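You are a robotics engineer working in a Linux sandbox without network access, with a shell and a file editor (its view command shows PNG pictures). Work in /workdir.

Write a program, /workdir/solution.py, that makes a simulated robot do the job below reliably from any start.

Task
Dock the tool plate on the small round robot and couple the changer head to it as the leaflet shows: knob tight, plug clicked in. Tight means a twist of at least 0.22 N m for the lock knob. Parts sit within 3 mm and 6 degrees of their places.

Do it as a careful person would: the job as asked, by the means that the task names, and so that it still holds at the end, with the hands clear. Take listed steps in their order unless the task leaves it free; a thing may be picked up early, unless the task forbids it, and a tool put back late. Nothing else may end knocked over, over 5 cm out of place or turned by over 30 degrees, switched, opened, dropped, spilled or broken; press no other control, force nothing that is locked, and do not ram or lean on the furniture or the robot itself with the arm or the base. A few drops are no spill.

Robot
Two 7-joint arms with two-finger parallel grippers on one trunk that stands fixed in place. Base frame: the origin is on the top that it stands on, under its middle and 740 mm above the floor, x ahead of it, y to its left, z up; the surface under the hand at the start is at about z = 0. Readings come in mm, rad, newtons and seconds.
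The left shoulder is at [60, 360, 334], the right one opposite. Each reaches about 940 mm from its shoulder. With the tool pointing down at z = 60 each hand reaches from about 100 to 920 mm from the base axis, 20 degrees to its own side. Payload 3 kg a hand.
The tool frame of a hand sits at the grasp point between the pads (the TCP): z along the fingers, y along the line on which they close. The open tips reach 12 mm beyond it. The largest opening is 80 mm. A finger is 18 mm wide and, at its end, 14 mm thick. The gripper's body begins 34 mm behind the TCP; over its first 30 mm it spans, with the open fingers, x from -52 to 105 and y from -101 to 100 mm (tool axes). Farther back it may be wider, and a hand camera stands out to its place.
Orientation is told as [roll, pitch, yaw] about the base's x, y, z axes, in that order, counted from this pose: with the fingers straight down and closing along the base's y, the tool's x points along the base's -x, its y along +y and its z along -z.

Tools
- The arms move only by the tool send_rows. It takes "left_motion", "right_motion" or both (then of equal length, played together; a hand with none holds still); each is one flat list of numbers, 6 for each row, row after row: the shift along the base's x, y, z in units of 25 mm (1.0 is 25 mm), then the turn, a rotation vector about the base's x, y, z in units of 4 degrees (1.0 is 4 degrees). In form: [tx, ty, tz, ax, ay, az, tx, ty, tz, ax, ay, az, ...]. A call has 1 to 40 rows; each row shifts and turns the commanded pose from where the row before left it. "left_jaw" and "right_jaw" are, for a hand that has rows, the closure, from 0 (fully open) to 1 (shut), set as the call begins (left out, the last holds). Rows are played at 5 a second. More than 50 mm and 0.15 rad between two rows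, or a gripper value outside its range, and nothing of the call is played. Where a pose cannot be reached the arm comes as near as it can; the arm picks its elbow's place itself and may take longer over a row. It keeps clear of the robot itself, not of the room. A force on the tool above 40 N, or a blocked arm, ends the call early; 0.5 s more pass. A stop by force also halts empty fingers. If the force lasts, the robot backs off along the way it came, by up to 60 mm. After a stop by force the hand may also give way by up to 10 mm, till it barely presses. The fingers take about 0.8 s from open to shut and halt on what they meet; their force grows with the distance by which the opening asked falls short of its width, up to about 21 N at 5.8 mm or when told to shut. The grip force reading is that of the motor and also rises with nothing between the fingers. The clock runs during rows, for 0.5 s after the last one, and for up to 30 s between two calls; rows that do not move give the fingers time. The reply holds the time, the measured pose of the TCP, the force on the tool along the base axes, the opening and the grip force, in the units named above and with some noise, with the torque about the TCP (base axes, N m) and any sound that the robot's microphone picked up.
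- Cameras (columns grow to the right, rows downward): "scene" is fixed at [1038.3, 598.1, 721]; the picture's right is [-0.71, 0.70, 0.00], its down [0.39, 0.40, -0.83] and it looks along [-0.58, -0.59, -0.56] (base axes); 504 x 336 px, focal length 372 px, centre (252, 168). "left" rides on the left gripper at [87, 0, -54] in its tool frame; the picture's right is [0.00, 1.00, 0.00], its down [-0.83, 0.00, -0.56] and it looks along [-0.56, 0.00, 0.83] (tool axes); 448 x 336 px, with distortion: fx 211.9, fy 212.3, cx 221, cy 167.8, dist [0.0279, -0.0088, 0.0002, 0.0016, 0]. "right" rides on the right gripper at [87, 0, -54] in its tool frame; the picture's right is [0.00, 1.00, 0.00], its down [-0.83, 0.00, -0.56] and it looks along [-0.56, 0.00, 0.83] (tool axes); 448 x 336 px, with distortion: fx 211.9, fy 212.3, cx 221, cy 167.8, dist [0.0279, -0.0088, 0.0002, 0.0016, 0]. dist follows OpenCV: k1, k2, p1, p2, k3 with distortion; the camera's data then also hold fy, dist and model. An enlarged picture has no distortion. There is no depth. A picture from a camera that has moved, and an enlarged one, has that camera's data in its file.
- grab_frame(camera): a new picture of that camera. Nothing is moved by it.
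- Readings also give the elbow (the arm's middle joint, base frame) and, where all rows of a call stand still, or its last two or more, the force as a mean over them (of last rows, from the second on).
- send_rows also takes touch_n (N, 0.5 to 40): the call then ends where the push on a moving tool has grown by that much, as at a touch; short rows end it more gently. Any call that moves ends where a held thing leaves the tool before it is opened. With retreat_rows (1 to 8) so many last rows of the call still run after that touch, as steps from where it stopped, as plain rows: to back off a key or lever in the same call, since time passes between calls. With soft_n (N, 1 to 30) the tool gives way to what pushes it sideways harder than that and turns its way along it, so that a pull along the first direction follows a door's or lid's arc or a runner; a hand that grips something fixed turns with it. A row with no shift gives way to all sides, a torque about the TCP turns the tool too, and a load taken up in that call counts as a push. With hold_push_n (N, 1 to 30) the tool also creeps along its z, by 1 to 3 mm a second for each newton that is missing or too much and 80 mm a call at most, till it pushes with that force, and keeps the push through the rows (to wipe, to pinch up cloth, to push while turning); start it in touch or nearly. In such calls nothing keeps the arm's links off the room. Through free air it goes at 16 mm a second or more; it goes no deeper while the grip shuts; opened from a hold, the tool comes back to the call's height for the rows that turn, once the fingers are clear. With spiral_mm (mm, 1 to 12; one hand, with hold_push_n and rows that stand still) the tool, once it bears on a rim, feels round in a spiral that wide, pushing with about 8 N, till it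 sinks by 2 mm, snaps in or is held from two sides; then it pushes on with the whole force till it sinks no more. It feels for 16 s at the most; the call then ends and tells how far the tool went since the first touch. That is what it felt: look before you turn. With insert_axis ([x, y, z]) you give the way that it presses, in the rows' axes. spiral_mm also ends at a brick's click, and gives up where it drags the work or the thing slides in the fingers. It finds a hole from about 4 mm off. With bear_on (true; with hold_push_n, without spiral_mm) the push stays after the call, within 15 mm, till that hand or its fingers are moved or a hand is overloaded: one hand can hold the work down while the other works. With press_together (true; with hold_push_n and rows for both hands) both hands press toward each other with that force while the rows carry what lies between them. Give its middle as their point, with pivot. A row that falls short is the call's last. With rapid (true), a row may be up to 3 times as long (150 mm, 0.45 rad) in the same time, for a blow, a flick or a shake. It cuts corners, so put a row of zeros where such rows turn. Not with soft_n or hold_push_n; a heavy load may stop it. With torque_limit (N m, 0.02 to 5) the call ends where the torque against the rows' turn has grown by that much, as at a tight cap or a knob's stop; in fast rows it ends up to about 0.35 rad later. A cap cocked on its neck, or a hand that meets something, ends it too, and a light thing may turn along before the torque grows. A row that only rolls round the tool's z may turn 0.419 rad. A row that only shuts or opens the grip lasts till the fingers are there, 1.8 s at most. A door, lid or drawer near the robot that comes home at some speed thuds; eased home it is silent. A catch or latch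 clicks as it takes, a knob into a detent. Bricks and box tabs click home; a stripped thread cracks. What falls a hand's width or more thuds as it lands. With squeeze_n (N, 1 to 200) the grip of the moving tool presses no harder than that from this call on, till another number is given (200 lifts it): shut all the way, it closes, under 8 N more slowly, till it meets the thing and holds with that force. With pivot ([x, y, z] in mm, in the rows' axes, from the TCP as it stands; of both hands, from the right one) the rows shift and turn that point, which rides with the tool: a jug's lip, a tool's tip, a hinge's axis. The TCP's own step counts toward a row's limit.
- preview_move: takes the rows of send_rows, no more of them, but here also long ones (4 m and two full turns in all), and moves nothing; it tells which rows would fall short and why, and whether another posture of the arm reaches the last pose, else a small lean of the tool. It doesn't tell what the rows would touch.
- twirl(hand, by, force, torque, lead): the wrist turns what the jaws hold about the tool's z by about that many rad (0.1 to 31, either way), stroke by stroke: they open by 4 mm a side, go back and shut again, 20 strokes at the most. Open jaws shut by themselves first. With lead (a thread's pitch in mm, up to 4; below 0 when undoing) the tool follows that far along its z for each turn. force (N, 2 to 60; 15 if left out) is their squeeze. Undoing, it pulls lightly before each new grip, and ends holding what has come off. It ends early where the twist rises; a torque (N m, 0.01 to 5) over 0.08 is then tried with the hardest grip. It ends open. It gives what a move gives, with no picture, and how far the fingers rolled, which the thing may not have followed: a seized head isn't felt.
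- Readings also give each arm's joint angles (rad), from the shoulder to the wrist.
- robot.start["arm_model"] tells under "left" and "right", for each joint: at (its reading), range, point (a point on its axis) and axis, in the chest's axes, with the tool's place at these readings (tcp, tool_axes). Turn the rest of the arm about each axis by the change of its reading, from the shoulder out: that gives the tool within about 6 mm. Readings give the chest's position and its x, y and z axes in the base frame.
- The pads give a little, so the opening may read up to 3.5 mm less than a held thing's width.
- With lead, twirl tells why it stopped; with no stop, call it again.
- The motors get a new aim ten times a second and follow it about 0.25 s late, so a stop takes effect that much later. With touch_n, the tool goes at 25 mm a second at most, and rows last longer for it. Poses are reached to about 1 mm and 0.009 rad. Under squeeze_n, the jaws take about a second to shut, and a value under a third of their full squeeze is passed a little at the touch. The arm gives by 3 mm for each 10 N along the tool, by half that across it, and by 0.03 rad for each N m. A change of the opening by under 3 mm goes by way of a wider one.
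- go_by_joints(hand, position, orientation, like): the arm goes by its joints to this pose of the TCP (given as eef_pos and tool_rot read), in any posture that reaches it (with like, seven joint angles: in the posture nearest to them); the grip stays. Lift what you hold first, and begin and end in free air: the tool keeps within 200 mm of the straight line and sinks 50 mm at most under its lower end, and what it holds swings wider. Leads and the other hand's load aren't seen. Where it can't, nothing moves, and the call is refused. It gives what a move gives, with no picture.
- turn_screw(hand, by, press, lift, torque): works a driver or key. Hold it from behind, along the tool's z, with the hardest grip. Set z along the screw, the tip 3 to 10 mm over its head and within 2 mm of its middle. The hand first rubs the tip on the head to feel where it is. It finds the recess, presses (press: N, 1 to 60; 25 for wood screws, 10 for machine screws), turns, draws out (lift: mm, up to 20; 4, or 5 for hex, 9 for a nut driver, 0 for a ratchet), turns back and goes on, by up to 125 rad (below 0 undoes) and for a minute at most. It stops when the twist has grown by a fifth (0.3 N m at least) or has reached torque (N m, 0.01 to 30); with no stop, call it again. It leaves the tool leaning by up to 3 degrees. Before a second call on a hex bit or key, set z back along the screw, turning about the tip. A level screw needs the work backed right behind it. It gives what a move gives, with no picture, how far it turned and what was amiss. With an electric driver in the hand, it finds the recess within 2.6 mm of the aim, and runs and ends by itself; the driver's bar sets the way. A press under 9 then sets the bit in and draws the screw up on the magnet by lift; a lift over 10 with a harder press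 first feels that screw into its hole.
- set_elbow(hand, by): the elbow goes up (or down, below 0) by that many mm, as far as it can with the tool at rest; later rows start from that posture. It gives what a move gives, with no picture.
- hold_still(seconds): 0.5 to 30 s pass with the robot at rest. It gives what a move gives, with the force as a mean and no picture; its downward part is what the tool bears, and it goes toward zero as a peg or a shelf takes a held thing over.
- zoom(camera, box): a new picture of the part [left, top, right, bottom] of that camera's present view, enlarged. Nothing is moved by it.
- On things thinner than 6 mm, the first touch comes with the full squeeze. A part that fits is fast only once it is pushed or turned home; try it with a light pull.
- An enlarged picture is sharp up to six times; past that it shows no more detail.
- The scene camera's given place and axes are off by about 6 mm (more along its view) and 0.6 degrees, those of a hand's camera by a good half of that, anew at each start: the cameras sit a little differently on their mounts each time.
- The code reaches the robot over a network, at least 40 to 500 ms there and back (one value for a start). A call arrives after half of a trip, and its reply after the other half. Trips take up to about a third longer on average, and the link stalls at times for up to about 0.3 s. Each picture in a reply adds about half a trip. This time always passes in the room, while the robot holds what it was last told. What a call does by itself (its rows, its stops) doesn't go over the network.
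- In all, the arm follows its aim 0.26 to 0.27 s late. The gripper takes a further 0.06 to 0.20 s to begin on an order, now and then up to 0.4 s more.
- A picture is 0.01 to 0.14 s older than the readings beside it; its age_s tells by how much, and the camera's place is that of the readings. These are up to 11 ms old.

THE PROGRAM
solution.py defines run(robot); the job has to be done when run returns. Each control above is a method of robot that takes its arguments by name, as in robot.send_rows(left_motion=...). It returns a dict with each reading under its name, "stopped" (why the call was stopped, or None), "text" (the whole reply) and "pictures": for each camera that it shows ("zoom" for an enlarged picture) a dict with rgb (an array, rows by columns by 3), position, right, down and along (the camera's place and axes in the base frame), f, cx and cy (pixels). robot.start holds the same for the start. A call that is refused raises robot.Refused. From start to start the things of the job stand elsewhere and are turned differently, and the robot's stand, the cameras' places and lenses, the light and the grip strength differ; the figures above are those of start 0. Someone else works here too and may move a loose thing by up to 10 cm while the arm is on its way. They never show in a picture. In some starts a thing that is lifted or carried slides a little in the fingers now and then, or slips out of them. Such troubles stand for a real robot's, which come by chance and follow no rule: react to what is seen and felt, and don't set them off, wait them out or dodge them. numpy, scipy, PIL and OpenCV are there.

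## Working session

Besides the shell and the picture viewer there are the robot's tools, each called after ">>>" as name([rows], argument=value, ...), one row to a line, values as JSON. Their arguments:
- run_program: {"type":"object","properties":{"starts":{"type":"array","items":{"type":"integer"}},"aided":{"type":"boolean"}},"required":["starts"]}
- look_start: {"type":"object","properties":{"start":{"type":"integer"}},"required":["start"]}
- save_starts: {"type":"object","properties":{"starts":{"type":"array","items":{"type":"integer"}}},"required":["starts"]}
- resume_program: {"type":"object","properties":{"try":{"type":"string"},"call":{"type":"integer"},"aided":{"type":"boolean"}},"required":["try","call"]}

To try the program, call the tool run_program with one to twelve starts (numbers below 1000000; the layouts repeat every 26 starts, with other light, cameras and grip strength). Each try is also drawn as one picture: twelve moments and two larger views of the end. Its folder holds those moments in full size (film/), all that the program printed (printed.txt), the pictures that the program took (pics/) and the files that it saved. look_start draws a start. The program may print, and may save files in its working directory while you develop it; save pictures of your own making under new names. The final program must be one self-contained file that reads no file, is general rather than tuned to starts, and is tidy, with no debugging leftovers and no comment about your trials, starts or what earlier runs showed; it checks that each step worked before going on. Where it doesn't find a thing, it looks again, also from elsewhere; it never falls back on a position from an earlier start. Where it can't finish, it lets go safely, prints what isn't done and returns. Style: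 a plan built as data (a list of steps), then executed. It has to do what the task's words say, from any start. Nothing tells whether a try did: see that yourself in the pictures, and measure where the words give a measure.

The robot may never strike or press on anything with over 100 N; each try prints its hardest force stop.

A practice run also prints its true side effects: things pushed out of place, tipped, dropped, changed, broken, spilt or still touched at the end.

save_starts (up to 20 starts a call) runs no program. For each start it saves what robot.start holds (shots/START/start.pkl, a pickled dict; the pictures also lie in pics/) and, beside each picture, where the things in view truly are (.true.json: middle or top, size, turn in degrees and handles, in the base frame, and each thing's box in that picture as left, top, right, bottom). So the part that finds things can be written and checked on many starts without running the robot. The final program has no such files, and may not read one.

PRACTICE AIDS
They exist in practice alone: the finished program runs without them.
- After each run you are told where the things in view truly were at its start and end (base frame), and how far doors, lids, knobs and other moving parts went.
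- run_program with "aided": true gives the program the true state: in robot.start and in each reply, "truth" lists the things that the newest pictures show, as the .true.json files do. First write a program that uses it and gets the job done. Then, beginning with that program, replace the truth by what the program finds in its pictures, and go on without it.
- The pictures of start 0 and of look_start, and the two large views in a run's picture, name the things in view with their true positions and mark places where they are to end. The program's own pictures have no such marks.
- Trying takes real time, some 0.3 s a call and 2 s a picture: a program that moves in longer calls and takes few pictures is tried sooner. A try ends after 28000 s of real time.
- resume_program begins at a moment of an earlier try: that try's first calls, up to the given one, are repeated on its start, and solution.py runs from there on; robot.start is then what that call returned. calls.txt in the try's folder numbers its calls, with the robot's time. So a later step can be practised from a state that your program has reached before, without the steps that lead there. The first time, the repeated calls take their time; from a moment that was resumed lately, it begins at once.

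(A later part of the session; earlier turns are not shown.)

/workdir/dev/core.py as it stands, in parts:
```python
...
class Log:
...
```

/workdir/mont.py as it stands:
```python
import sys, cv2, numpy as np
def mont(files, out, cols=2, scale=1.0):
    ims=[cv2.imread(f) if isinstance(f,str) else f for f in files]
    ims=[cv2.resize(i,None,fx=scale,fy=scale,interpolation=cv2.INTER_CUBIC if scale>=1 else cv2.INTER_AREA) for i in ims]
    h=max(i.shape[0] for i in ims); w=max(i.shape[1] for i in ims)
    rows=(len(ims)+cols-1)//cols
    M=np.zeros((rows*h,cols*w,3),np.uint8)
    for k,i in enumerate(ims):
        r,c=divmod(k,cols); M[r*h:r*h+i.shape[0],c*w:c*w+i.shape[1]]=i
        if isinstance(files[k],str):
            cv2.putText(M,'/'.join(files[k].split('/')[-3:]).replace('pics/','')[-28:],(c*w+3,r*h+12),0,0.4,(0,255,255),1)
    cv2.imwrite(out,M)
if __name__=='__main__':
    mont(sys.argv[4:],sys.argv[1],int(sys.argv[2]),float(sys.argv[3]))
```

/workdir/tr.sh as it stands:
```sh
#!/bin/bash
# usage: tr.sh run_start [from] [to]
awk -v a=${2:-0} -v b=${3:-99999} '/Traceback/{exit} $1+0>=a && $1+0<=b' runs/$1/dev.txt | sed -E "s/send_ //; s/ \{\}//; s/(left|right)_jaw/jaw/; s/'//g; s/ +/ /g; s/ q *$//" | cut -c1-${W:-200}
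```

>>> run_program(starts=[208,209,210,211,212,213,214,215,216,217,218,219], aided=true)

```text
start 208: the program ran to its end; ended at 557 s after 276 calls; force stops 0; side effects: none; picture: runs/032_start208/film.png
truly, at the start (base frame, mm): blue rest post middle [593.0, -148.0, 25.0], turned 31.0 degrees; orange rest post middle [674.0, 76.0, 25.0], turned -37.0 degrees; oval tool plate middle [169.0, 127.0, 27.0], turned 38.0 degrees; guide pin middle [820.0, -92.0, 18.0], turned -58.0 degrees; guide pin middle [481.0, -268.0, 18.0], turned 168.0 degrees; changer head middle [157.0, -74.0, 13.0], turned -146.0 degrees; lock knob middle [576.0, 35.0, 9.0], turned -46.0 degrees; code plug middle [620.0, 140.0, 22.0], turned -117.0 degrees; small round robot middle [400.0, -80.0, 50.0], turned -180.0 degrees; peg holder middle [670.0, -60.0, 9.0], turned -180.0 degrees; leaflet middle [736.0, -381.0, 133.0], turned -172.0 degrees
truly, at the end (base frame, mm): blue rest post middle [438.0, -80.0, 113.0], turned 168.0 degrees; orange rest post middle [362.0, -80.0, 113.0], turned -22.0 degrees; oval tool plate middle [401.0, -80.0, 151.0], turned 180.0 degrees; guide pin middle [381.0, -95.0, 146.0], turned -147.0 degrees; changer head middle [403.0, -80.0, 153.0], turned -180.0 degrees; lock knob middle [401.0, -80.0, 175.0], turned -42.0 degrees; code plug middle [337.0, -80.0, 178.0], turned -117.0 degrees; leaflet middle [736.0, -381.0, 133.0], turned -172.0 degrees; small round robot middle [400.0, -80.0, 50.0], turned 180.0 degrees; peg holder middle [670.0, -60.0, 9.0], turned -180.0 degrees
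blue post: done
orange post: done
plate: done
pin 1: done
pin 2: done
head: done
knob: tightened with 0.36 N m
knob: done
plug: done
The job is done.
cpu 92 s 275 MB

start 209: the program ran to its end; ended at 609 s after 281 calls; force stops 0; side effects: none; picture: runs/032_start209/film.png
truly, at the start (base frame, mm): blue rest post middle [644.0, -184.0, 25.0], turned -22.0 degrees; orange rest post middle [423.0, 132.0, 25.0], turned -151.0 degrees; oval tool plate middle [304.0, 142.0, 27.0], turned 1.0 degrees; guide pin middle [566.0, -172.0, 18.0], turned 156.0 degrees; guide pin middle [723.0, -195.0, 18.0], turned -159.0 degrees; changer head middle [173.0, -98.0, 13.0], turned 96.0 degrees; lock knob middle [584.0, 135.0, 9.0], turned -164.0 degrees; code plug middle [722.0, -145.0, 22.0], turned 74.0 degrees; leaflet middle [580.0, -390.0, 133.0], turned 176.0 degrees; small round robot middle [400.0, -80.0, 50.0], turned -180.0 degrees; peg holder middle [670.0, -60.0, 9.0], turned -180.0 degrees
truly, at the end (base frame, mm): blue rest post middle [438.0, -80.0, 113.0], turned 80.0 degrees; orange rest post middle [362.0, -80.0, 113.0], turned -142.0 degrees; oval tool plate middle [399.0, -80.0, 151.0], turned -179.0 degrees; guide pin middle [420.0, -95.0, 146.0], turned 117.0 degrees; guide pin middle [380.0, -95.0, 146.0], turned 158.0 degrees; changer head middle [402.0, -80.0, 153.0], turned -180.0 degrees; lock knob middle [399.0, -80.0, 175.0], turned 92.0 degrees; code plug middle [336.0, -80.0, 178.0], turned 73.0 degrees; small round robot middle [400.0, -80.0, 50.0], turned 180.0 degrees; leaflet middle [580.0, -390.0, 133.0], turned 176.0 degrees; peg holder middle [670.0, -60.0, 9.0], turned -180.0 degrees
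blue post: done
orange post: done
plate: done
pin 1: done
pin 2: done
head: done
knob: tightened with 0.35 N m
knob: done
plug: done
The job is done.
cpu 84 s 277 MB

start 210: the program ran to its end; ended at 686 s after 291 calls; force stops 0; side effects: none; picture: runs/032_start210/film.png
truly, at the start (base frame, mm): blue rest post middle [525.0, 357.0, 25.0], turned -151.0 degrees; orange rest post middle [241.0, 66.0, 25.0], turned -159.0 degrees; oval tool plate middle [348.0, -291.0, 27.0], turned -128.0 degrees; guide pin middle [498.0, 124.0, 18.0], turned 18.0 degrees; guide pin middle [343.0, 352.0, 18.0], turned 138.0 degrees; changer head middle [575.0, -292.0, 13.0], turned -57.0 degrees; lock knob middle [144.0, 34.0, 9.0], turned 85.0 degrees; code plug middle [551.0, 134.0, 22.0], turned -10.0 degrees; small round robot middle [430.0, -50.0, 50.0], turned -90.0 degrees; leaflet middle [715.0, 309.0, 133.0], turned -93.0 degrees; peg holder middle [410.0, 220.0, 9.0], turned -90.0 degrees
truly, at the end (base frame, mm): blue rest post middle [429.0, -12.0, 113.0], turned -56.0 degrees; oval tool plate middle [430.0, -50.0, 151.0], turned -89.0 degrees; guide pin middle [445.0, -70.0, 146.0], turned 48.0 degrees; guide pin middle [444.0, -30.0, 146.0], turned 168.0 degrees; changer head middle [430.0, -49.0, 153.0], turned -89.0 degrees; lock knob middle [430.0, -50.0, 175.0], turned -19.0 degrees; code plug middle [431.0, -114.0, 178.0], turned -129.0 degrees; small round robot middle [430.0, -50.0, 50.0], turned -90.0 degrees; peg holder middle [410.0, 220.0, 9.0], turned -90.0 degrees
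blue post: done
orange post: done
plate: done
pin 1: done
pin 2: done
head: done
knob: tightened with 0.35 N m
knob: done
plug: done
The job is done.
cpu 85 s 277 MB

start 211: the program ran to its end; ended at 574 s after 293 calls; force stops 0; side effects: none; picture: runs/032_start211/film.png
truly, at the start (base frame, mm): blue rest post middle [689.0, 96.0, 25.0], turned -78.0 degrees; orange rest post middle [754.0, -186.0, 25.0], turned -28.0 degrees; oval tool plate middle [507.0, 152.0, 27.0], turned -153.0 degrees; guide pin middle [757.0, -137.0, 18.0], turned -165.0 degrees; guide pin middle [776.0, 49.0, 18.0], turned -31.0 degrees; changer head middle [269.0, -46.0, 13.0], turned 54.0 degrees; lock knob middle [672.0, -208.0, 9.0], turned 147.0 degrees; code plug middle [620.0, 123.0, 22.0], turned -131.0 degrees; leaflet middle [741.0, -386.0, 133.0], turned -173.0 degrees; small round robot middle [500.0, -80.0, 50.0], turned -180.0 degrees; peg holder middle [770.0, -60.0, 9.0], turned -180.0 degrees
truly, at the end (base frame, mm): blue rest post middle [538.0, -80.0, 113.0], turned 178.0 degrees; orange rest post middle [462.0, -80.0, 113.0], turned 122.0 degrees; oval tool plate middle [501.0, -80.0, 151.0], turned 179.0 degrees; guide pin middle [481.0, -95.0, 146.0], turned 167.0 degrees; guide pin middle [521.0, -95.0, 146.0], turned 74.0 degrees; changer head middle [503.0, -80.0, 153.0], turned 179.0 degrees; lock knob middle [501.0, -80.0, 175.0], turned 75.0 degrees; code plug middle [437.0, -79.0, 178.0], turned -116.0 degrees; small round robot middle [500.0, -80.0, 50.0], turned 180.0 degrees; leaflet middle [741.0, -386.0, 133.0], turned -173.0 degrees
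blue post: done
orange post: done
plate: done
pin 1: done
pin 2: done
head: done
knob: tightened with 0.36 N m
knob: done
plug: done
The job is done.
cpu 80 s 280 MB

start 212: the program ran to its end; ended at 647 s after 334 calls; force stops 0; side effects: none; picture: runs/032_start212/film.png
truly, at the start (base frame, mm): blue rest post middle [499.0, -17.0, 25.0], turned -69.0 degrees; orange rest post middle [173.0, -120.0, 25.0], turned 177.0 degrees; oval tool plate middle [320.0, -400.0, 27.0], turned -75.0 degrees; guide pin middle [490.0, 146.0, 18.0], turned 177.0 degrees; changer head middle [489.0, -487.0, 13.0], turned -37.0 degrees; lock knob middle [150.0, -192.0, 9.0], turned 64.0 degrees; code plug middle [440.0, 59.0, 22.0], turned 35.0 degrees; leaflet middle [669.0, -50.0, 133.0], turned -103.0 degrees; small round robot middle [380.0, -200.0, 50.0], turned -90.0 degrees; peg holder middle [360.0, 70.0, 9.0], turned -90.0 degrees
truly, at the end (base frame, mm): blue rest post middle [380.0, -162.0, 113.0], turned -1.0 degrees; orange rest post middle [381.0, -238.0, 113.0], turned 146.0 degrees; oval tool plate middle [380.0, -200.0, 151.0], turned -89.0 degrees; guide pin middle [395.0, -220.0, 146.0], turned -168.0 degrees; changer head middle [380.0, -198.0, 153.0], turned -90.0 degrees; lock knob middle [380.0, -200.0, 175.0], turned -68.0 degrees; code plug middle [380.0, -264.0, 178.0], turned 109.0 degrees; peg holder middle [360.0, 70.0, 9.0], turned -90.0 degrees; leaflet middle [669.0, -50.0, 133.0], turned -103.0 degrees; small round robot middle [380.0, -200.0, 50.0], turned -90.0 degrees
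blue post: done
orange post: done
plate: done
pin 1: done
pin 2: done
head: done
knob: tightened with 0.30 N m
knob: done
plug: done
The job is done.
cpu 90 s 277 MB

start 213: the program ran to its end; ended at 776 s after 337 calls; force stops 0; side effects: none; picture: runs/032_start213/film.png
truly, at the start (base frame, mm): blue rest post middle [480.0, 115.0, 25.0], turned -114.0 degrees; orange rest post middle [819.0, -84.0, 25.0], turned 143.0 degrees; oval tool plate middle [272.0, 153.0, 27.0], turned 113.0 degrees; guide pin middle [572.0, -221.0, 18.0], turned -150.0 degrees; guide pin middle [527.0, 216.0, 18.0], turned 31.0 degrees; changer head middle [116.0, -112.0, 13.0], turned -97.0 degrees; lock knob middle [425.0, 141.0, 9.0], turned -116.0 degrees; code plug middle [682.0, -143.0, 22.0], turned -178.0 degrees; small round robot middle [400.0, -80.0, 50.0], turned -180.0 degrees; peg holder middle [670.0, -60.0, 9.0], turned -180.0 degrees; leaflet middle [579.0, -347.0, 133.0], turned -179.0 degrees
truly, at the end (base frame, mm): blue rest post middle [438.0, -80.0, 113.0], turned -124.0 degrees; orange rest post middle [362.0, -80.0, 113.0], turned -71.0 degrees; oval tool plate middle [400.0, -80.0, 151.0], turned 180.0 degrees; guide pin middle [380.0, -95.0, 146.0], turned -12.0 degrees; guide pin middle [420.0, -96.0, 146.0], turned 60.0 degrees; changer head middle [402.0, -81.0, 153.0], turned -180.0 degrees; lock knob middle [400.0, -80.0, 175.0], turned -101.0 degrees; code plug middle [336.0, -81.0, 178.0], turned -177.0 degrees; small round robot middle [400.0, -80.0, 50.0], turned 180.0 degrees; leaflet middle [579.0, -347.0, 133.0], turned -179.0 degrees; peg holder middle [670.0, -60.0, 9.0], turned -180.0 degrees
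blue post: done
orange post: done
plate: done
pin 1: done
pin 2: done
head: done
knob: the knob bore 0.03 N m, and its top is 0.9 mm above its place
knob: tightened with 0.36 N m
knob: done
plug: done
The job is done.
cpu 94 s 277 MB

start 214: the program ran to its end; ended at 675 s after 347 calls; force stops 0; side effects: none; picture: runs/032_start214/film.png
truly, at the start (base frame, mm): blue rest post middle [528.0, 149.0, 25.0], turned 42.0 degrees; orange rest post middle [584.0, 134.0, 25.0], turned -162.0 degrees; oval tool plate middle [303.0, 128.0, 27.0], turned -48.0 degrees; guide pin middle [504.0, -251.0, 18.0], turned -110.0 degrees; changer head middle [135.0, -28.0, 13.0], turned -49.0 degrees; lock knob middle [777.0, 31.0, 9.0], turned 134.0 degrees; code plug middle [592.0, 24.0, 22.0], turned 24.0 degrees; small round robot middle [400.0, -80.0, 50.0], turned -180.0 degrees; leaflet middle [763.0, -359.0, 133.0], turned 171.0 degrees; peg holder middle [670.0, -60.0, 9.0], turned -180.0 degrees
truly, at the end (base frame, mm): blue rest post middle [438.0, -80.0, 113.0], turned 177.0 degrees; orange rest post middle [362.0, -80.0, 113.0], turned -149.0 degrees; oval tool plate middle [400.0, -80.0, 151.0], turned 179.0 degrees; guide pin middle [379.0, -94.0, 146.0], turned -34.0 degrees; changer head middle [402.0, -80.0, 153.0], turned 178.0 degrees; lock knob middle [400.0, -80.0, 175.0], turned -122.0 degrees; code plug middle [336.0, -78.0, 178.0], turned 24.0 degrees; leaflet middle [763.0, -359.0, 133.0], turned 171.0 degrees; small round robot middle [400.0, -80.0, 50.0], turned 180.0 degrees; peg holder middle [670.0, -60.0, 9.0], turned -180.0 degrees
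blue post: done
orange post: done
plate: done
pin 1: done
pin 2: done
head: done
knob: the knob is not where it was
knob: the knob has left the fingers
knob: tightened with 0.35 N m
knob: done
plug: done
The job is done.
cpu 108 s 272 MB

start 215: the program ran to its end; ended at 787 s after 373 calls; force stops 0; side effects: none; picture: runs/032_start215/film.png
truly, at the start (base frame, mm): blue rest post middle [177.0, -196.0, 25.0], turned -54.0 degrees; orange rest post middle [406.0, 68.0, 25.0], turned 109.0 degrees; oval tool plate middle [269.0, -376.0, 27.0], turned 34.0 degrees; guide pin middle [45.0, -129.0, 18.0], turned 151.0 degrees; guide pin middle [76.0, 211.0, 18.0], turned -97.0 degrees; changer head middle [571.0, -189.0, 13.0], turned -152.0 degrees; lock knob middle [23.0, 197.0, 9.0], turned -23.0 degrees; code plug middle [99.0, -100.0, 22.0], turned 56.0 degrees; leaflet middle [476.0, 225.0, 133.0], turned -52.0 degrees; small round robot middle [339.0, -85.0, 50.0], turned -45.0 degrees
truly, at the end (base frame, mm): oval tool plate middle [340.0, -85.0, 151.0], turned -45.0 degrees; changer head middle [338.0, -84.0, 153.0], turned -46.0 degrees; lock knob middle [340.0, -85.0, 175.0], turned 174.0 degrees; code plug middle [384.0, -130.0, 178.0], turned -19.0 degrees; leaflet middle [476.0, 225.0, 133.0], turned -52.0 degrees; small round robot middle [339.0, -85.0, 50.0], turned -45.0 degrees
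blue post: done
orange post: done
plate: done
pin 1: done
pin 2: the pin 2 has to be gripped anew
pin 2: done
head: done
knob: tightened with 0.37 N m
knob: done
plug: done
The job is done.
cpu 151 s 276 MB

start 216: the program ran to its end; ended at 582 s after 294 calls; force stops 0; side effects: none; picture: runs/032_start216/film.png
truly, at the start (base frame, mm): blue rest post middle [703.0, 49.0, 25.0], turned -175.0 degrees; orange rest post middle [652.0, 63.0, 25.0], turned -6.0 degrees; oval tool plate middle [155.0, -8.0, 27.0], turned -80.0 degrees; guide pin middle [607.0, 159.0, 18.0], turned 51.0 degrees; guide pin middle [585.0, -160.0, 18.0], turned -63.0 degrees; changer head middle [241.0, 162.0, 13.0], turned -32.0 degrees; lock knob middle [808.0, -144.0, 9.0], turned -52.0 degrees; code plug middle [515.0, 92.0, 22.0], turned 132.0 degrees; leaflet middle [645.0, -350.0, 133.0], turned 178.0 degrees; peg holder middle [670.0, -60.0, 9.0], turned -180.0 degrees; small round robot middle [400.0, -80.0, 50.0], turned -180.0 degrees
truly, at the end (base frame, mm): blue rest post middle [438.0, -80.0, 113.0], turned -67.0 degrees; orange rest post middle [362.0, -80.0, 113.0], turned -10.0 degrees; oval tool plate middle [401.0, -80.0, 151.0], turned 180.0 degrees; guide pin middle [380.0, -95.0, 146.0], turned 21.0 degrees; guide pin middle [421.0, -95.0, 146.0], turned 45.0 degrees; changer head middle [403.0, -80.0, 153.0], turned 179.0 degrees; lock knob middle [401.0, -80.0, 175.0], turned 90.0 degrees; code plug middle [337.0, -79.0, 178.0], turned 132.0 degrees; leaflet middle [645.0, -350.0, 133.0], turned 178.0 degrees; small round robot middle [400.0, -80.0, 50.0], turned 180.0 degrees; peg holder middle [670.0, -60.0, 9.0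], turned -180.0 degrees
blue post: done
orange post: done
plate: done
pin 1: done
pin 2: done
head: done
knob: tightened with 0.36 N m
knob: done
plug: done
The job is done.
cpu 82 s 279 MB

start 217: the program ran to its end; ended at 702 s after 314 calls; force stops 0; side effects: none; picture: runs/032_start217/film.png
truly, at the start (base frame, mm): blue rest post middle [523.0, 64.0, 25.0], turned 165.0 degrees; oval tool plate middle [285.0, -369.0, 27.0], turned -168.0 degrees; guide pin middle [455.0, 58.0, 18.0], turned -93.0 degrees; guide pin middle [222.0, -43.0, 18.0], turned -55.0 degrees; changer head middle [478.0, -333.0, 13.0], turned 23.0 degrees; lock knob middle [133.0, -187.0, 9.0], turned -165.0 degrees; code plug middle [168.0, -8.0, 22.0], turned -176.0 degrees; leaflet middle [661.0, 45.0, 133.0], turned -88.0 degrees; small round robot middle [380.0, -100.0, 50.0], turned -90.0 degrees; peg holder middle [360.0, 170.0, 9.0], turned -90.0 degrees
truly, at the end (base frame, mm): blue rest post middle [380.0, -61.0, 113.0], turned 55.0 degrees; oval tool plate middle [380.0, -99.0, 151.0], turned -90.0 degrees; guide pin middle [395.0, -119.0, 146.0], turned 174.0 degrees; guide pin middle [395.0, -79.0, 146.0], turned -161.0 degrees; changer head middle [380.0, -97.0, 153.0], turned -90.0 degrees; lock knob middle [380.0, -99.0, 175.0], turned -179.0 degrees; code plug middle [380.0, -163.0, 178.0], turned -116.0 degrees; small round robot middle [380.0, -100.0, 50.0], turned -90.0 degrees; leaflet middle [661.0, 45.0, 133.0], turned -88.0 degrees; peg holder middle [360.0, 170.0, 9.0], turned -90.0 degrees
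blue post: done
orange post: done
plate: done
pin 1: done
pin 2: done
head: done
knob: tightened with 0.38 N m
knob: done
plug: done
The job is done.
cpu 105 s 276 MB

start 218: the program ran to its end; ended at 787 s after 354 calls; force stops 0; side effects: none; picture: runs/032_start218/film.png
truly, at the start (base frame, mm): blue rest post middle [809.0, -159.0, 25.0], turned -92.0 degrees; orange rest post middle [757.0, -24.0, 25.0], turned 29.0 degrees; oval tool plate middle [345.0, 42.0, 27.0], turned -42.0 degrees; guide pin middle [910.0, -147.0, 18.0], turned -159.0 degrees; guide pin middle [642.0, 110.0, 18.0], turned 24.0 degrees; changer head middle [486.0, -262.0, 13.0], turned -3.0 degrees; lock knob middle [704.0, 124.0, 9.0], turned 133.0 degrees; code plug middle [818.0, 109.0, 22.0], turned -126.0 degrees; leaflet middle [843.0, -348.0, 133.0], turned 174.0 degrees; small round robot middle [600.0, -80.0, 50.0], turned -180.0 degrees
truly, at the end (base frame, mm): blue rest post middle [638.0, -80.0, 113.0], turned 43.0 degrees; orange rest post middle [562.0, -80.0, 113.0], turned 156.0 degrees; oval tool plate middle [600.0, -80.0, 151.0], turned 180.0 degrees; guide pin middle [620.0, -95.0, 146.0], turned 123.0 degrees; guide pin middle [580.0, -94.0, 146.0], turned 34.0 degrees; changer head middle [602.0, -80.0, 153.0], turned 179.0 degrees; lock knob middle [600.0, -80.0, 175.0], turned 162.0 degrees; code plug middle [536.0, -79.0, 178.0], turned -21.0 degrees; small round robot middle [600.0, -80.0, 50.0], turned 180.0 degrees
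blue post: done
orange post: the orange post has left the fingers
orange post: the orange post stops 2 mm short
orange post: done
plate: done
pin 1: done
pin 2: done
head: the head has left the fingers
head: done
knob: tightened with 0.35 N m
knob: done
plug: done
The job is done.
cpu 120 s 276 MB

start 219: the program ran to its end; ended at 664 s after 323 calls; force stops 0; side effects: none; picture: runs/032_start219/film.png
truly, at the start (base frame, mm): blue rest post middle [488.0, 12.0, 25.0], turned 21.0 degrees; orange rest post middle [132.0, -96.0, 25.0], turned -128.0 degrees; oval tool plate middle [285.0, -425.0, 27.0], turned -69.0 degrees; guide pin middle [255.0, -225.0, 18.0], turned -56.0 degrees; changer head middle [540.0, -367.0, 13.0], turned 10.0 degrees; lock knob middle [266.0, -23.0, 9.0], turned -102.0 degrees; code plug middle [537.0, 142.0, 22.0], turned -144.0 degrees; leaflet middle [706.0, 68.0, 133.0], turned -85.0 degrees; small round robot middle [430.0, -150.0, 50.0], turned -90.0 degrees; peg holder middle [410.0, 120.0, 9.0], turned -90.0 degrees
truly, at the end (base frame, mm): blue rest post middle [430.0, -112.0, 113.0], turned 18.0 degrees; orange rest post middle [430.0, -188.0, 113.0], turned -144.0 degrees; oval tool plate middle [430.0, -149.0, 151.0], turned -89.0 degrees; changer head middle [429.0, -148.0, 153.0], turned -89.0 degrees; lock knob middle [430.0, -149.0, 175.0], turned -10.0 degrees; code plug middle [430.0, -214.0, 178.0], turned 126.0 degrees; peg holder middle [410.0, 120.0, 9.0], turned -90.0 degrees; small round robot middle [430.0, -150.0, 50.0], turned -90.0 degrees; leaflet middle [706.0, 68.0, 133.0], turned -85.0 degrees
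blue post: done
orange post: done
plate: done
pin 1: done
pin 2: done
head: done
knob: tightened with 0.36 N m
knob: done
plug: done
The job is done.
cpu 98 s 275 MB
```

```bash
cd /workdir; cat dev/a57.py; python3 dev/a57.py 032 2>&1 | tail -15; for s in 212 213; do echo == $s; W=170 ./tr.sh 032_start$s | grep -E -A22 "screw_on" | grep -E "twirl|tz|TROUBLE|feel_top" | head -12;  W=170 ./tr.sh 032_start$s | grep -E "twirl| tz |TROUBLE" | head -40; done
```

```text
exec(open('/workdir/dev/core.py').read())
D=[]
for run in sorted(glob.glob('runs/01[3-7]_*')+glob.glob('runs/02[245]_*')):
    try: L=Log(run[5:])
    except Exception as e: continue
    last={}
    for V in L.V:
        for x in V['truth'] or []:
            if x['centre'][2]>105 and x.get('tilt',0)>150: last[x['name']]=x['centre']
    if last: print(run,'UPSIDE',last)
    if 'things' not in L.V[0]: continue
    for i,V in enumerate(L.V):
        if not V['tag'].endswith(('inspect','look_again')) or V['cam']=='scene': continue
        for x in V['truth'] or []:
            if 'pin' in x['name'] and 80<x.get('tilt',0)<100:
                v=L.view(i); c=np.array(x['centre'],float)
                if length(v.project(c)-v.size/2)<110 and length(c-v.eye)<260:
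                    D.append((run[5:],i,V['tag'].split('/')[-1],c,x['yaw']))
pickle.dump(D,open('dev/pins.pkl','wb')); print(len(D),len({(d[0],tuple((d[3]/6).round())) for d in D})); print(D[0]); print([x for x in V['truth'] if 'pin' in x['name']][:1])
runs/025_start149 UPSIDE {'guide pin': [445.0, -130.0, 146.0], 'lock knob': [380.0, -85.0, 109.0]}
52 16
('013_start11', 37, 'inspect', array([ 248., -203.,    6.]), 18.0)
[{'name': 'guide pin', 'centre': [445.0, -171.0, 146.0], 'size': [12.0, 12.0, 36.0], 'yaw': 42.0, 'tilt': 0, 'foot_top_z': [128.0, 164.0]}]
== 212
 405.9 twirl l 0 {hand: left, by: 25, lead: 1.25, torque: 0.15} [379.4, -198.7, 185.4] [-0.2, 0.2, 83.3] F [0.5, 0.1, -0.2] w 52.9 q [0.2, 0.7, 1.0, 1.8, -0.7, 1.0, -3.4]
 474.0 twirl l 0 {hand: left, by: 25, lead: 1.25, torque: 0.15} [379.0, -199.0, 180.2] [0.0, 0.1, 76.3] F [0.5, -0.5, 0.0] w 54.4 q [0.2, 0.7, 1.0, 1.8, -0.7, 1.0, -3.5] 
 538.9 twirl l 0 {hand: left, by: 25, lead: 1.25, torque: 0.15} [379.3, -199.9, 184.0] [0.0, 0.3, 172.4] F [-0.4, 0.0, 0.7] w 54.6 q [0.4, 0.6, 0.7, 1.8, -0.5, 0.9, -1.9]
 565.8 l 3 {jaw: 1.0} [379.8, -199.1, 182.6] [-0.1, -0.2, 172.4] F [0.2, -1.7, 0.8] tz 0.02 19.6 w 35.4
 567.4 l 3 [379.9, -199.1, 182.6] [-0.1, -0.3, 172.4] F [-0.2, 0.2, 4.5] tz 0.0 19.9 w 35.4
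 568.6 l 3 [380.1, -199.0, 182.6] [0.0, -0.3, 171.4] F [-0.4, -2.0, 4.5] tz 0.21 19.5 w 35.4
 569.8 l 3 [380.5, -198.8, 182.6] [0.2, -0.1, 170.1] F [-0.3, -1.8, 6.3] tz 0.2 19.9 w 35.3
 571.0 l 3 [379.7, -198.9, 182.7] [0.4, 0.0, 168.5] F [-0.1, -2.1, 3.8] tz 0.29 19.7 w 35.3
 572.2 l 3 [379.5, -199.4, 182.4] [-0.1, 0.0, 166.9] F [0.6, -0.8, 6.1] tz 0.25 20.1 w 35.1
 573.4 l 3 [379.6, -199.2, 182.4] [0.0, 0.2, 165.5] F [-0.5, -1.8, 4.2] tz 0.22 19.7 w 35.0
 574.6 l 3 [380.0, -199.6, 182.4] [0.1, -0.2, 164.1] F [-0.3, 0.3, 6.1] tz 0.24 19.9 w 34.7
 575.8 l 3 [379.5, -199.7, 182.2] [0.0, -0.1, 162.4] F [0.4, 1.9, 6.9] tz 0.15 20.4 w 34.9
 577.0 l 3 [379.2, -199.5, 182.0] [-0.1, -0.1, 160.9] F [1.7, 1.1, 4.3] tz 0.18 20.4 w 34.7
 578.2 l 3 [379.3, -199.5, 181.9] [-0.1, 0.1, 159.5] F [0.1, 0.6, 4.8] tz 0.16 19.7 w 34.6
 579.5 l 3 [379.0, -199.4, 181.9] [-0.1, 0.1, 158.0] F [-0.4, 0.8, 5.4] tz 0.2 20.1 w 34.6
 580.7 l 3 [379.3, -199.5, 182.1] [-0.2, 0.1, 156.5] F [-0.6, 0.8, 3.2] tz 0.29 20.3 w 34.6
 581.9 l 3 [378.8, -199.1, 182.3] [0.0, 0.3, 155.1] F [0.0, -1.0, 4.0] tz 0.31 19.8 w 34.6
 583.1 l 3 [379.3, -199.3, 182.5] [0.1, 0.0, 153.6] F [-0.5, 1.0, 3.7] tz 0.28 19.8 w 34.6
 584.3 l 3 [379.8, -199.9, 182.6] [0.1, 0.0, 152.3] F [-0.7, 0.5, 6.1] tz 0.32 20.0 w 34.6
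 585.5 l 3 {jaw: 0.31} [379.6, -198.4, 180.1] [0.0, 0.0, 151.5] F [-0.8, 0.0, 0.4] tz 0.02 0.1 w 55.4
== 213
 639.3 TROUBLE screw_on the knob bore 0.03 N m, and its top is 0.9 mm above its place
 661.3 twirl l 0 {hand: left, by: 25, lead: 1.25, torque: 0.15} [399.8, -80.0, 185.7] [0.0, 0.5, -70.1] F [-1.2, 0.1, 0.1] w 55.0 q [0.8, 0.2, 0.1, 2.2, -0.0, 0.7, -0.3] 
 690.8 l 3 {jaw: 1.0} [399.2, -79.3, 182.7] [0.2, -0.1, -69.6] F [1.2, 0.4, 0.4] tz -0.01 37.5 w 34.7
 692.8 l 3 [399.3, -79.4, 182.7] [0.2, 0.0, -69.7] F [-1.2, 1.6, 5.0] tz -0.05 37.1 w 34.7
 694.3 l 3 [399.6, -79.3, 182.5] [0.0, -0.2, -71.1] F [-2.9, 1.4, 6.7] tz 0.09 37.9 w 34.7
 695.8 l 3 [399.7, -79.1, 182.5] [0.0, -0.1, -72.7] F [0.0, -0.5, 4.2] tz 0.08 37.4 w 34.7
 697.3 l 3 [399.7, -79.4, 182.5] [-0.1, 0.0, -73.9] F [-1.0, 0.5, 5.8] tz 0.19 37.6 w 34.7
 698.8 l 3 [399.7, -79.3, 182.4] [0.0, -0.1, -75.0] F [1.0, 1.0, 4.7] tz 0.16 38.1 w 34.8
 700.4 l 3 [399.8, -79.7, 182.4] [0.0, 0.0, -77.0] F [-0.3, -0.9, 6.3] tz 0.2 36.9 w 34.5
 701.9 l 3 [399.8, -79.5, 182.4] [0.0, -0.1, -78.1] F [-0.1, -0.7, 5.2] tz 0.23 36.7 w 34.5
 703.5 l 3 [399.9, -79.5, 182.4] [-0.1, -0.1, -79.9] F [0.4, -0.9, 6.2] tz 0.3 36.5 w 34.5
 705.0 l 3 [399.8, -79.4, 182.4] [-0.1, -0.2, -80.9] F [0.0, 0.2, 6.4] tz 0.33 36.0 w 34.5
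 454.5 twirl l 0 {hand: left, by: 25, lead: 1.25, torque: 0.15} [399.3, -80.6, 185.1] [0.7, 0.3, 115.7] F [-0.4, 0.0, -0.3] w 53.6 q [0.2, 0.3, 0.7, 2.2, -0.3, 0.7, -3.2]
 524.0 twirl l 0 {hand: left, by: 25, lead: 1.25, torque: 0.15} [399.2, -79.7, 178.8] [0.4, 0.0, 121.1] F [-0.3, 0.4, 0.5] w 54.6 q [-0.0, 0.4, 0.9, 2.2, -0.4, 0.8, -3.0]
 603.4 l 3 {jaw: 1.0} [398.6, -79.2, 183.0] [0.0, 0.0, 121.6] F [0.9, -0.8, 0.6] tz 0.01 37.9 w 35.1
 605.4 l 3 [398.6, -79.4, 183.0] [-0.1, -0.1, 121.6] F [-0.1, 1.5, 4.7] tz -0.02 38.2 w 35.1
 606.9 l 3 [398.6, -79.5, 183.0] [-0.1, -0.2, 120.1] F [-0.3, 1.7, 5.5] tz 0.04 38.0 w 35.1
 608.3 l 3 [398.7, -79.6, 183.0] [-0.1, -0.2, 118.6] F [-0.6, 1.3, 4.8] tz 0.02 38.3 w 35.1
 609.9 l 3 [398.8, -79.5, 183.0] [-0.1, -0.1, 116.9] F [-0.5, 1.3, 5.1] tz 0.02 37.6 w 35.1
 611.4 l 3 [398.8, -79.5, 183.0] [-0.1, -0.1, 115.4] F [-0.6, 0.8, 6.3] tz 0.01 37.7 w 35.1
 613.0 l 3 [398.9, -79.5, 183.0] [-0.1, -0.1, 114.2] F [0.5, 1.7, 5.7] tz 0.05 37.8 w 35.1
 614.5 l 3 [399.0, -79.4, 182.9] [0.0, 0.0, 112.4] F [-0.9, 1.9, 5.3] tz 0.01 37.9 w 35.1
 616.0 l 3 [399.0, -79.5, 182.9] [0.0, 0.0, 110.9] F [-1.4, 2.4, 4.9] tz 0.04 37.7 w 35.1
 617.6 l 3 [399.1, -79.2, 182.8] [0.1, 0.1, 109.4] F [-0.6, 2.1, 4.8] tz 0.01 37.8 w 35.1
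 619.2 l 3 [399.1, -79.3, 182.8] [0.0, 0.0, 108.1] F [-1.5, 0.8, 5.4] tz 0.03 38.5 w 35.1
 620.7 l 3 [399.1, -79.4, 182.8] [0.0, 0.0, 106.4] F [0.9, 1.0, 6.7] tz 0.02 38.2 w 35.1
 622.2 l 3 [399.1, -79.1, 182.8] [0.0, 0.1, 104.9] F [1.0, -0.3, 5.1] tz -0.01 37.9 w 35.1
 623.7 l 3 [399.0, -79.0, 182.8] [0.0, 0.2, 103.3] F [3.2, -0.1, 4.8] tz 0.04 38.2 w 35.1
 625.2 l 3 [399.0, -79.4, 182.8] [-0.1, 0.0, 102.1] F [2.0, 2.9, 7.9] tz -0.03 38.0 w 35.1
 626.7 l 3 [399.0, -79.2, 182.8] [0.0, 0.2, 100.6] F [0.5, 0.3, 7.8] tz 0.01 37.8 w 35.1
 628.2 l 3 {jaw: 0.31} [399.1, -79.2, 182.8] [0.0, 0.1, 100.6] F [-1.4, -0.4, 0.1] tz 0.02 0.0 w 54.9
 639.3 TROUBLE screw_on the knob bore 0.03 N m, and its top is 0.9 mm above its place
 661.3 twirl l 0 {hand: left, by: 25, lead: 1.25, torque: 0.15} [399.8, -80.0, 185.7] [0.0, 0.5, -70.1] F [-1.2, 0.1, 0.1] w 55.0 q [0.8, 0.2, 0.1, 2.2, -0.0, 0.7, -0.3] 
 690.8 l 3 {jaw: 1.0} [399.2, -79.3, 182.7] [0.2, -0.1, -69.6] F [1.2, 0.4, 0.4] tz -0.01 37.5 w 34.7
 692.8 l 3 [399.3, -79.4, 182.7] [0.2, 0.0, -69.7] F [-1.2, 1.6, 5.0] tz -0.05 37.1 w 34.7
 694.3 l 3 [399.6, -79.3, 182.5] [0.0, -0.2, -71.1] F [-2.9, 1.4, 6.7] tz 0.09 37.9 w 34.7
 695.8 l 3 [399.7, -79.1, 182.5] [0.0, -0.1, -72.7] F [0.0, -0.5, 4.2] tz 0.08 37.4 w 34.7
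 697.3 l 3 [399.7, -79.4, 182.5] [-0.1, 0.0, -73.9] F [-1.0, 0.5, 5.8] tz 0.19 37.6 w 34.7
 698.8 l 3 [399.7, -79.3, 182.4] [0.0, -0.1, -75.0] F [1.0, 1.0, 4.7] tz 0.16 38.1 w 34.8
 700.4 l 3 [399.8, -79.7, 182.4] [0.0, 0.0, -77.0] F [-0.3, -0.9, 6.3] tz 0.2 36.9 w 34.5
 701.9 l 3 [399.8, -79.5, 182.4] [0.0, -0.1, -78.1] F [-0.1, -0.7, 5.2] tz 0.23 36.7 w 34.5
 703.5 l 3 [399.9, -79.5, 182.4] [-0.1, -0.1, -79.9] F [0.4, -0.9, 6.2] tz 0.3 36.5 w 34.5
 705.0 l 3 [399.8, -79.4, 182.4] [-0.1, -0.2, -80.9] F [0.0, 0.2, 6.4] tz 0.33 36.0 w 34.5
 706.5 l 3 [399.8, -79.3, 182.5] [0.0, -0.3, -82.5] F [0.6, 0.2, 5.7] tz 0.32 36.6 w 34.5
 708.0 l 3 [399.7, -79.2, 182.8] [0.0, -0.3, -84.2] F [-0.1, -0.3, 4.6] tz 0.35 36.2 w 34.5
 709.4 l 3 [400.1, -79.2, 183.0] [-0.2, -0.1, -85.6] F [-0.1, -0.4, 6.1] tz 0.32 36.4 w 34.5
 711.0 l 3 [400.2, -79.3, 183.4] [-0.1, -0.1, -87.1] F [-2.4, 0.4, 7.0] tz 0.33 36.3 w 34.5
 712.5 l 3 [399.7, -79.9, 183.9] [0.3, 0.0, -88.5] F [-1.0, -0.4, 7.8] tz 0.34 36.7 w 34.5
 714.0 l 3 [400.1, -79.8, 184.2] [0.1, 0.1, -90.2] F [-1.1, -0.8, 7.9] tz 0.38 36.0 w 34.5
 715.6 l 3 {jaw: 0.31} [399.7, -78.9, 180.2] [0.0, 0.1, -90.7] F [0.6, -0.7, 0.1] tz -0.02 0.0 w 55.5
```

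```bash
cd /workdir; cat > dev/upside.py <<'E'
exec(open('/workdir/dev/core.py').read())
for run in sorted(glob.glob('runs/%s_*'%sys.argv[1])):
    try: L=Log(run[5:])
    except Exception as e: print(run,'no log'); continue
    last={}
    for V in L.V:
        for x in V['truth'] or []:
            if x['centre'][2]>105 and 'leaflet' not in x['name']: last[x['name'],tuple(np.round(np.array(x['centre'][:2])/15))if 'pin' in x['name'] and x['centre'][2]<150 else 0]=(x['centre'][2],x.get('tilt',0))
    print(run[5:],'max tilt',max(t for z,t in last.values()),len(last))
E
python3 dev/upside.py 032; for f in runs/02[2-9]_*/dev.txt runs/03*/dev.txt; do g=$(grep " tz " $f | head -1 | sed -E 's/.* tz [^ ]+ ([0-9.]+) .*/\1/'); t=$(grep -h "tightened" $(dirname $f)/printed.txt | sed -E 's/.*with ([0-9.]+) .*/\1/'); [ -n "$t" ] && echo "$g $t"; done | sort -n | tr '\n' ';'
```

```text
032_start208 max tilt 0 9
032_start209 max tilt 0 9
032_start210 max tilt 1 9
032_start211 max tilt 1 9
032_start212 max tilt 1 9
032_start213 max tilt 1 9
032_start214 max tilt 0 9
032_start215 max tilt 1 9
032_start216 max tilt 1 9
032_start217 max tilt 0 9
032_start218 max tilt 0 9
032_start219 max tilt 1 9
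19.6 0.30;22.9 0.36;23.5 0.35;24.0 0.36;24.1 0.37;24.3 0.33;24.4 0.36;25.5 0.35;25.6 0.36;25.7 0.35;26.2 0.36;26.5 0.37;26.7 0.35;27.0 0.35;27.9 0.35;27.9 0.35;29.3 0.35;29.3 0.37;30.0 0.35;30.8 0.36;31.2 0.36;32.9 0.35;33.0 0.36;33.3 0.35;33.3 0.35;34.2 0.35;34.2 0.35;34.3 0.35;35.2 0.36;35.5 0.36;35.6 0.36;36.7 0.35;36.8 0.35;36.9 0.36;37.9 0.36;37.9 0.36;38.1 0.35;39.9 0.35;40.2 0.36;42.9 0.38;
```

```bash
cd /workdir; grep -l Traceback runs/0[23]*/dev.txt; cat > dev/lint.py <<'E'
import ast,re,collections
src=open('/workdir/main.py').read(); t=ast.parse(src)
words=collections.Counter(re.findall(r'[A-Za-z_]\w*',src))
for n in ast.walk(t):
    names=[]
    if isinstance(n,(ast.FunctionDef,ast.ClassDef)): names=[n.name]+([a.arg for a in n.args.args] if isinstance(n,ast.FunctionDef) else [])
    elif isinstance(n,ast.Assign): names=[x.id for y in n.targets for x in ast.walk(y) if isinstance(x,ast.Name)]
    elif isinstance(n,(ast.Import,ast.ImportFrom)): names=[(a.asname or a.name) for a in n.names]
    for x in names:
        if words[x]<2 and x not in('run',): print('unused',x,n.lineno)
    if isinstance(n,ast.FunctionDef):
        body=collections.Counter(x.id for b in n.body for x in ast.walk(b) if isinstance(x,ast.Name) and isinstance(x.ctx,ast.Load))
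        for a in n.args.args:
            if a.arg!='self' and not body[a.arg]: print('unused arg',n.name,a.arg)
        for x in {x.id for b in n.body for x in ast.walk(b) if isinstance(x,ast.Name) and isinstance(x.ctx,ast.Store)}:
            if not body[x] and x!='_': print('unused local',n.name,x)
L=src.split('\n'); print(collections.Counter(min(len(l)//5*5,130) for l in L if len(l)>115))
for i,l in enumerate(L):
    if len(l)>120: print(i+1,len(l),l.strip()[:60])
E
python3 dev/lint.py
```

```text
runs/031_start183/dev.txt
unused __post_init__ 303
Counter({115: 28, 120: 17, 125: 3})
437 123 fit = ramp(length(tinge), least - 0.07, least + 0.05) * ramp
455 126 return np.maximum(ramp(np.abs(excess.mean(2)), 0.05, 0.25), 
640 125 thing = refine(thing, [view], slack or [4, 4, 0, 0, 0, 0 if 
742 123 return max((judged(guess, view, others, slack) for guess in 
760 123 return max((top for top, other in tops if other.distance(vie
1284 122 cost = 30 * np.maximum(0.35 - slack, 0).sum(1) + 0.4 * overh
1353 121 choice.cost += sum(20 * self.hidden_share(spots, raised(choi
1404 126 cost = self.rate_descent(arm, states, opening) + self.effort
1472 123 nodes = np.vstack([start, goal, start + chance.uniform(-0.4,
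1735 124 return self.panorama(self.world.viewpoints(self.arms, self.a
1798 121 yield self.panorama(self.world.viewpoints(self.arms, self.ar
2125 121 if not seated and self.visit(self.world.viewpoints([self.arm
```

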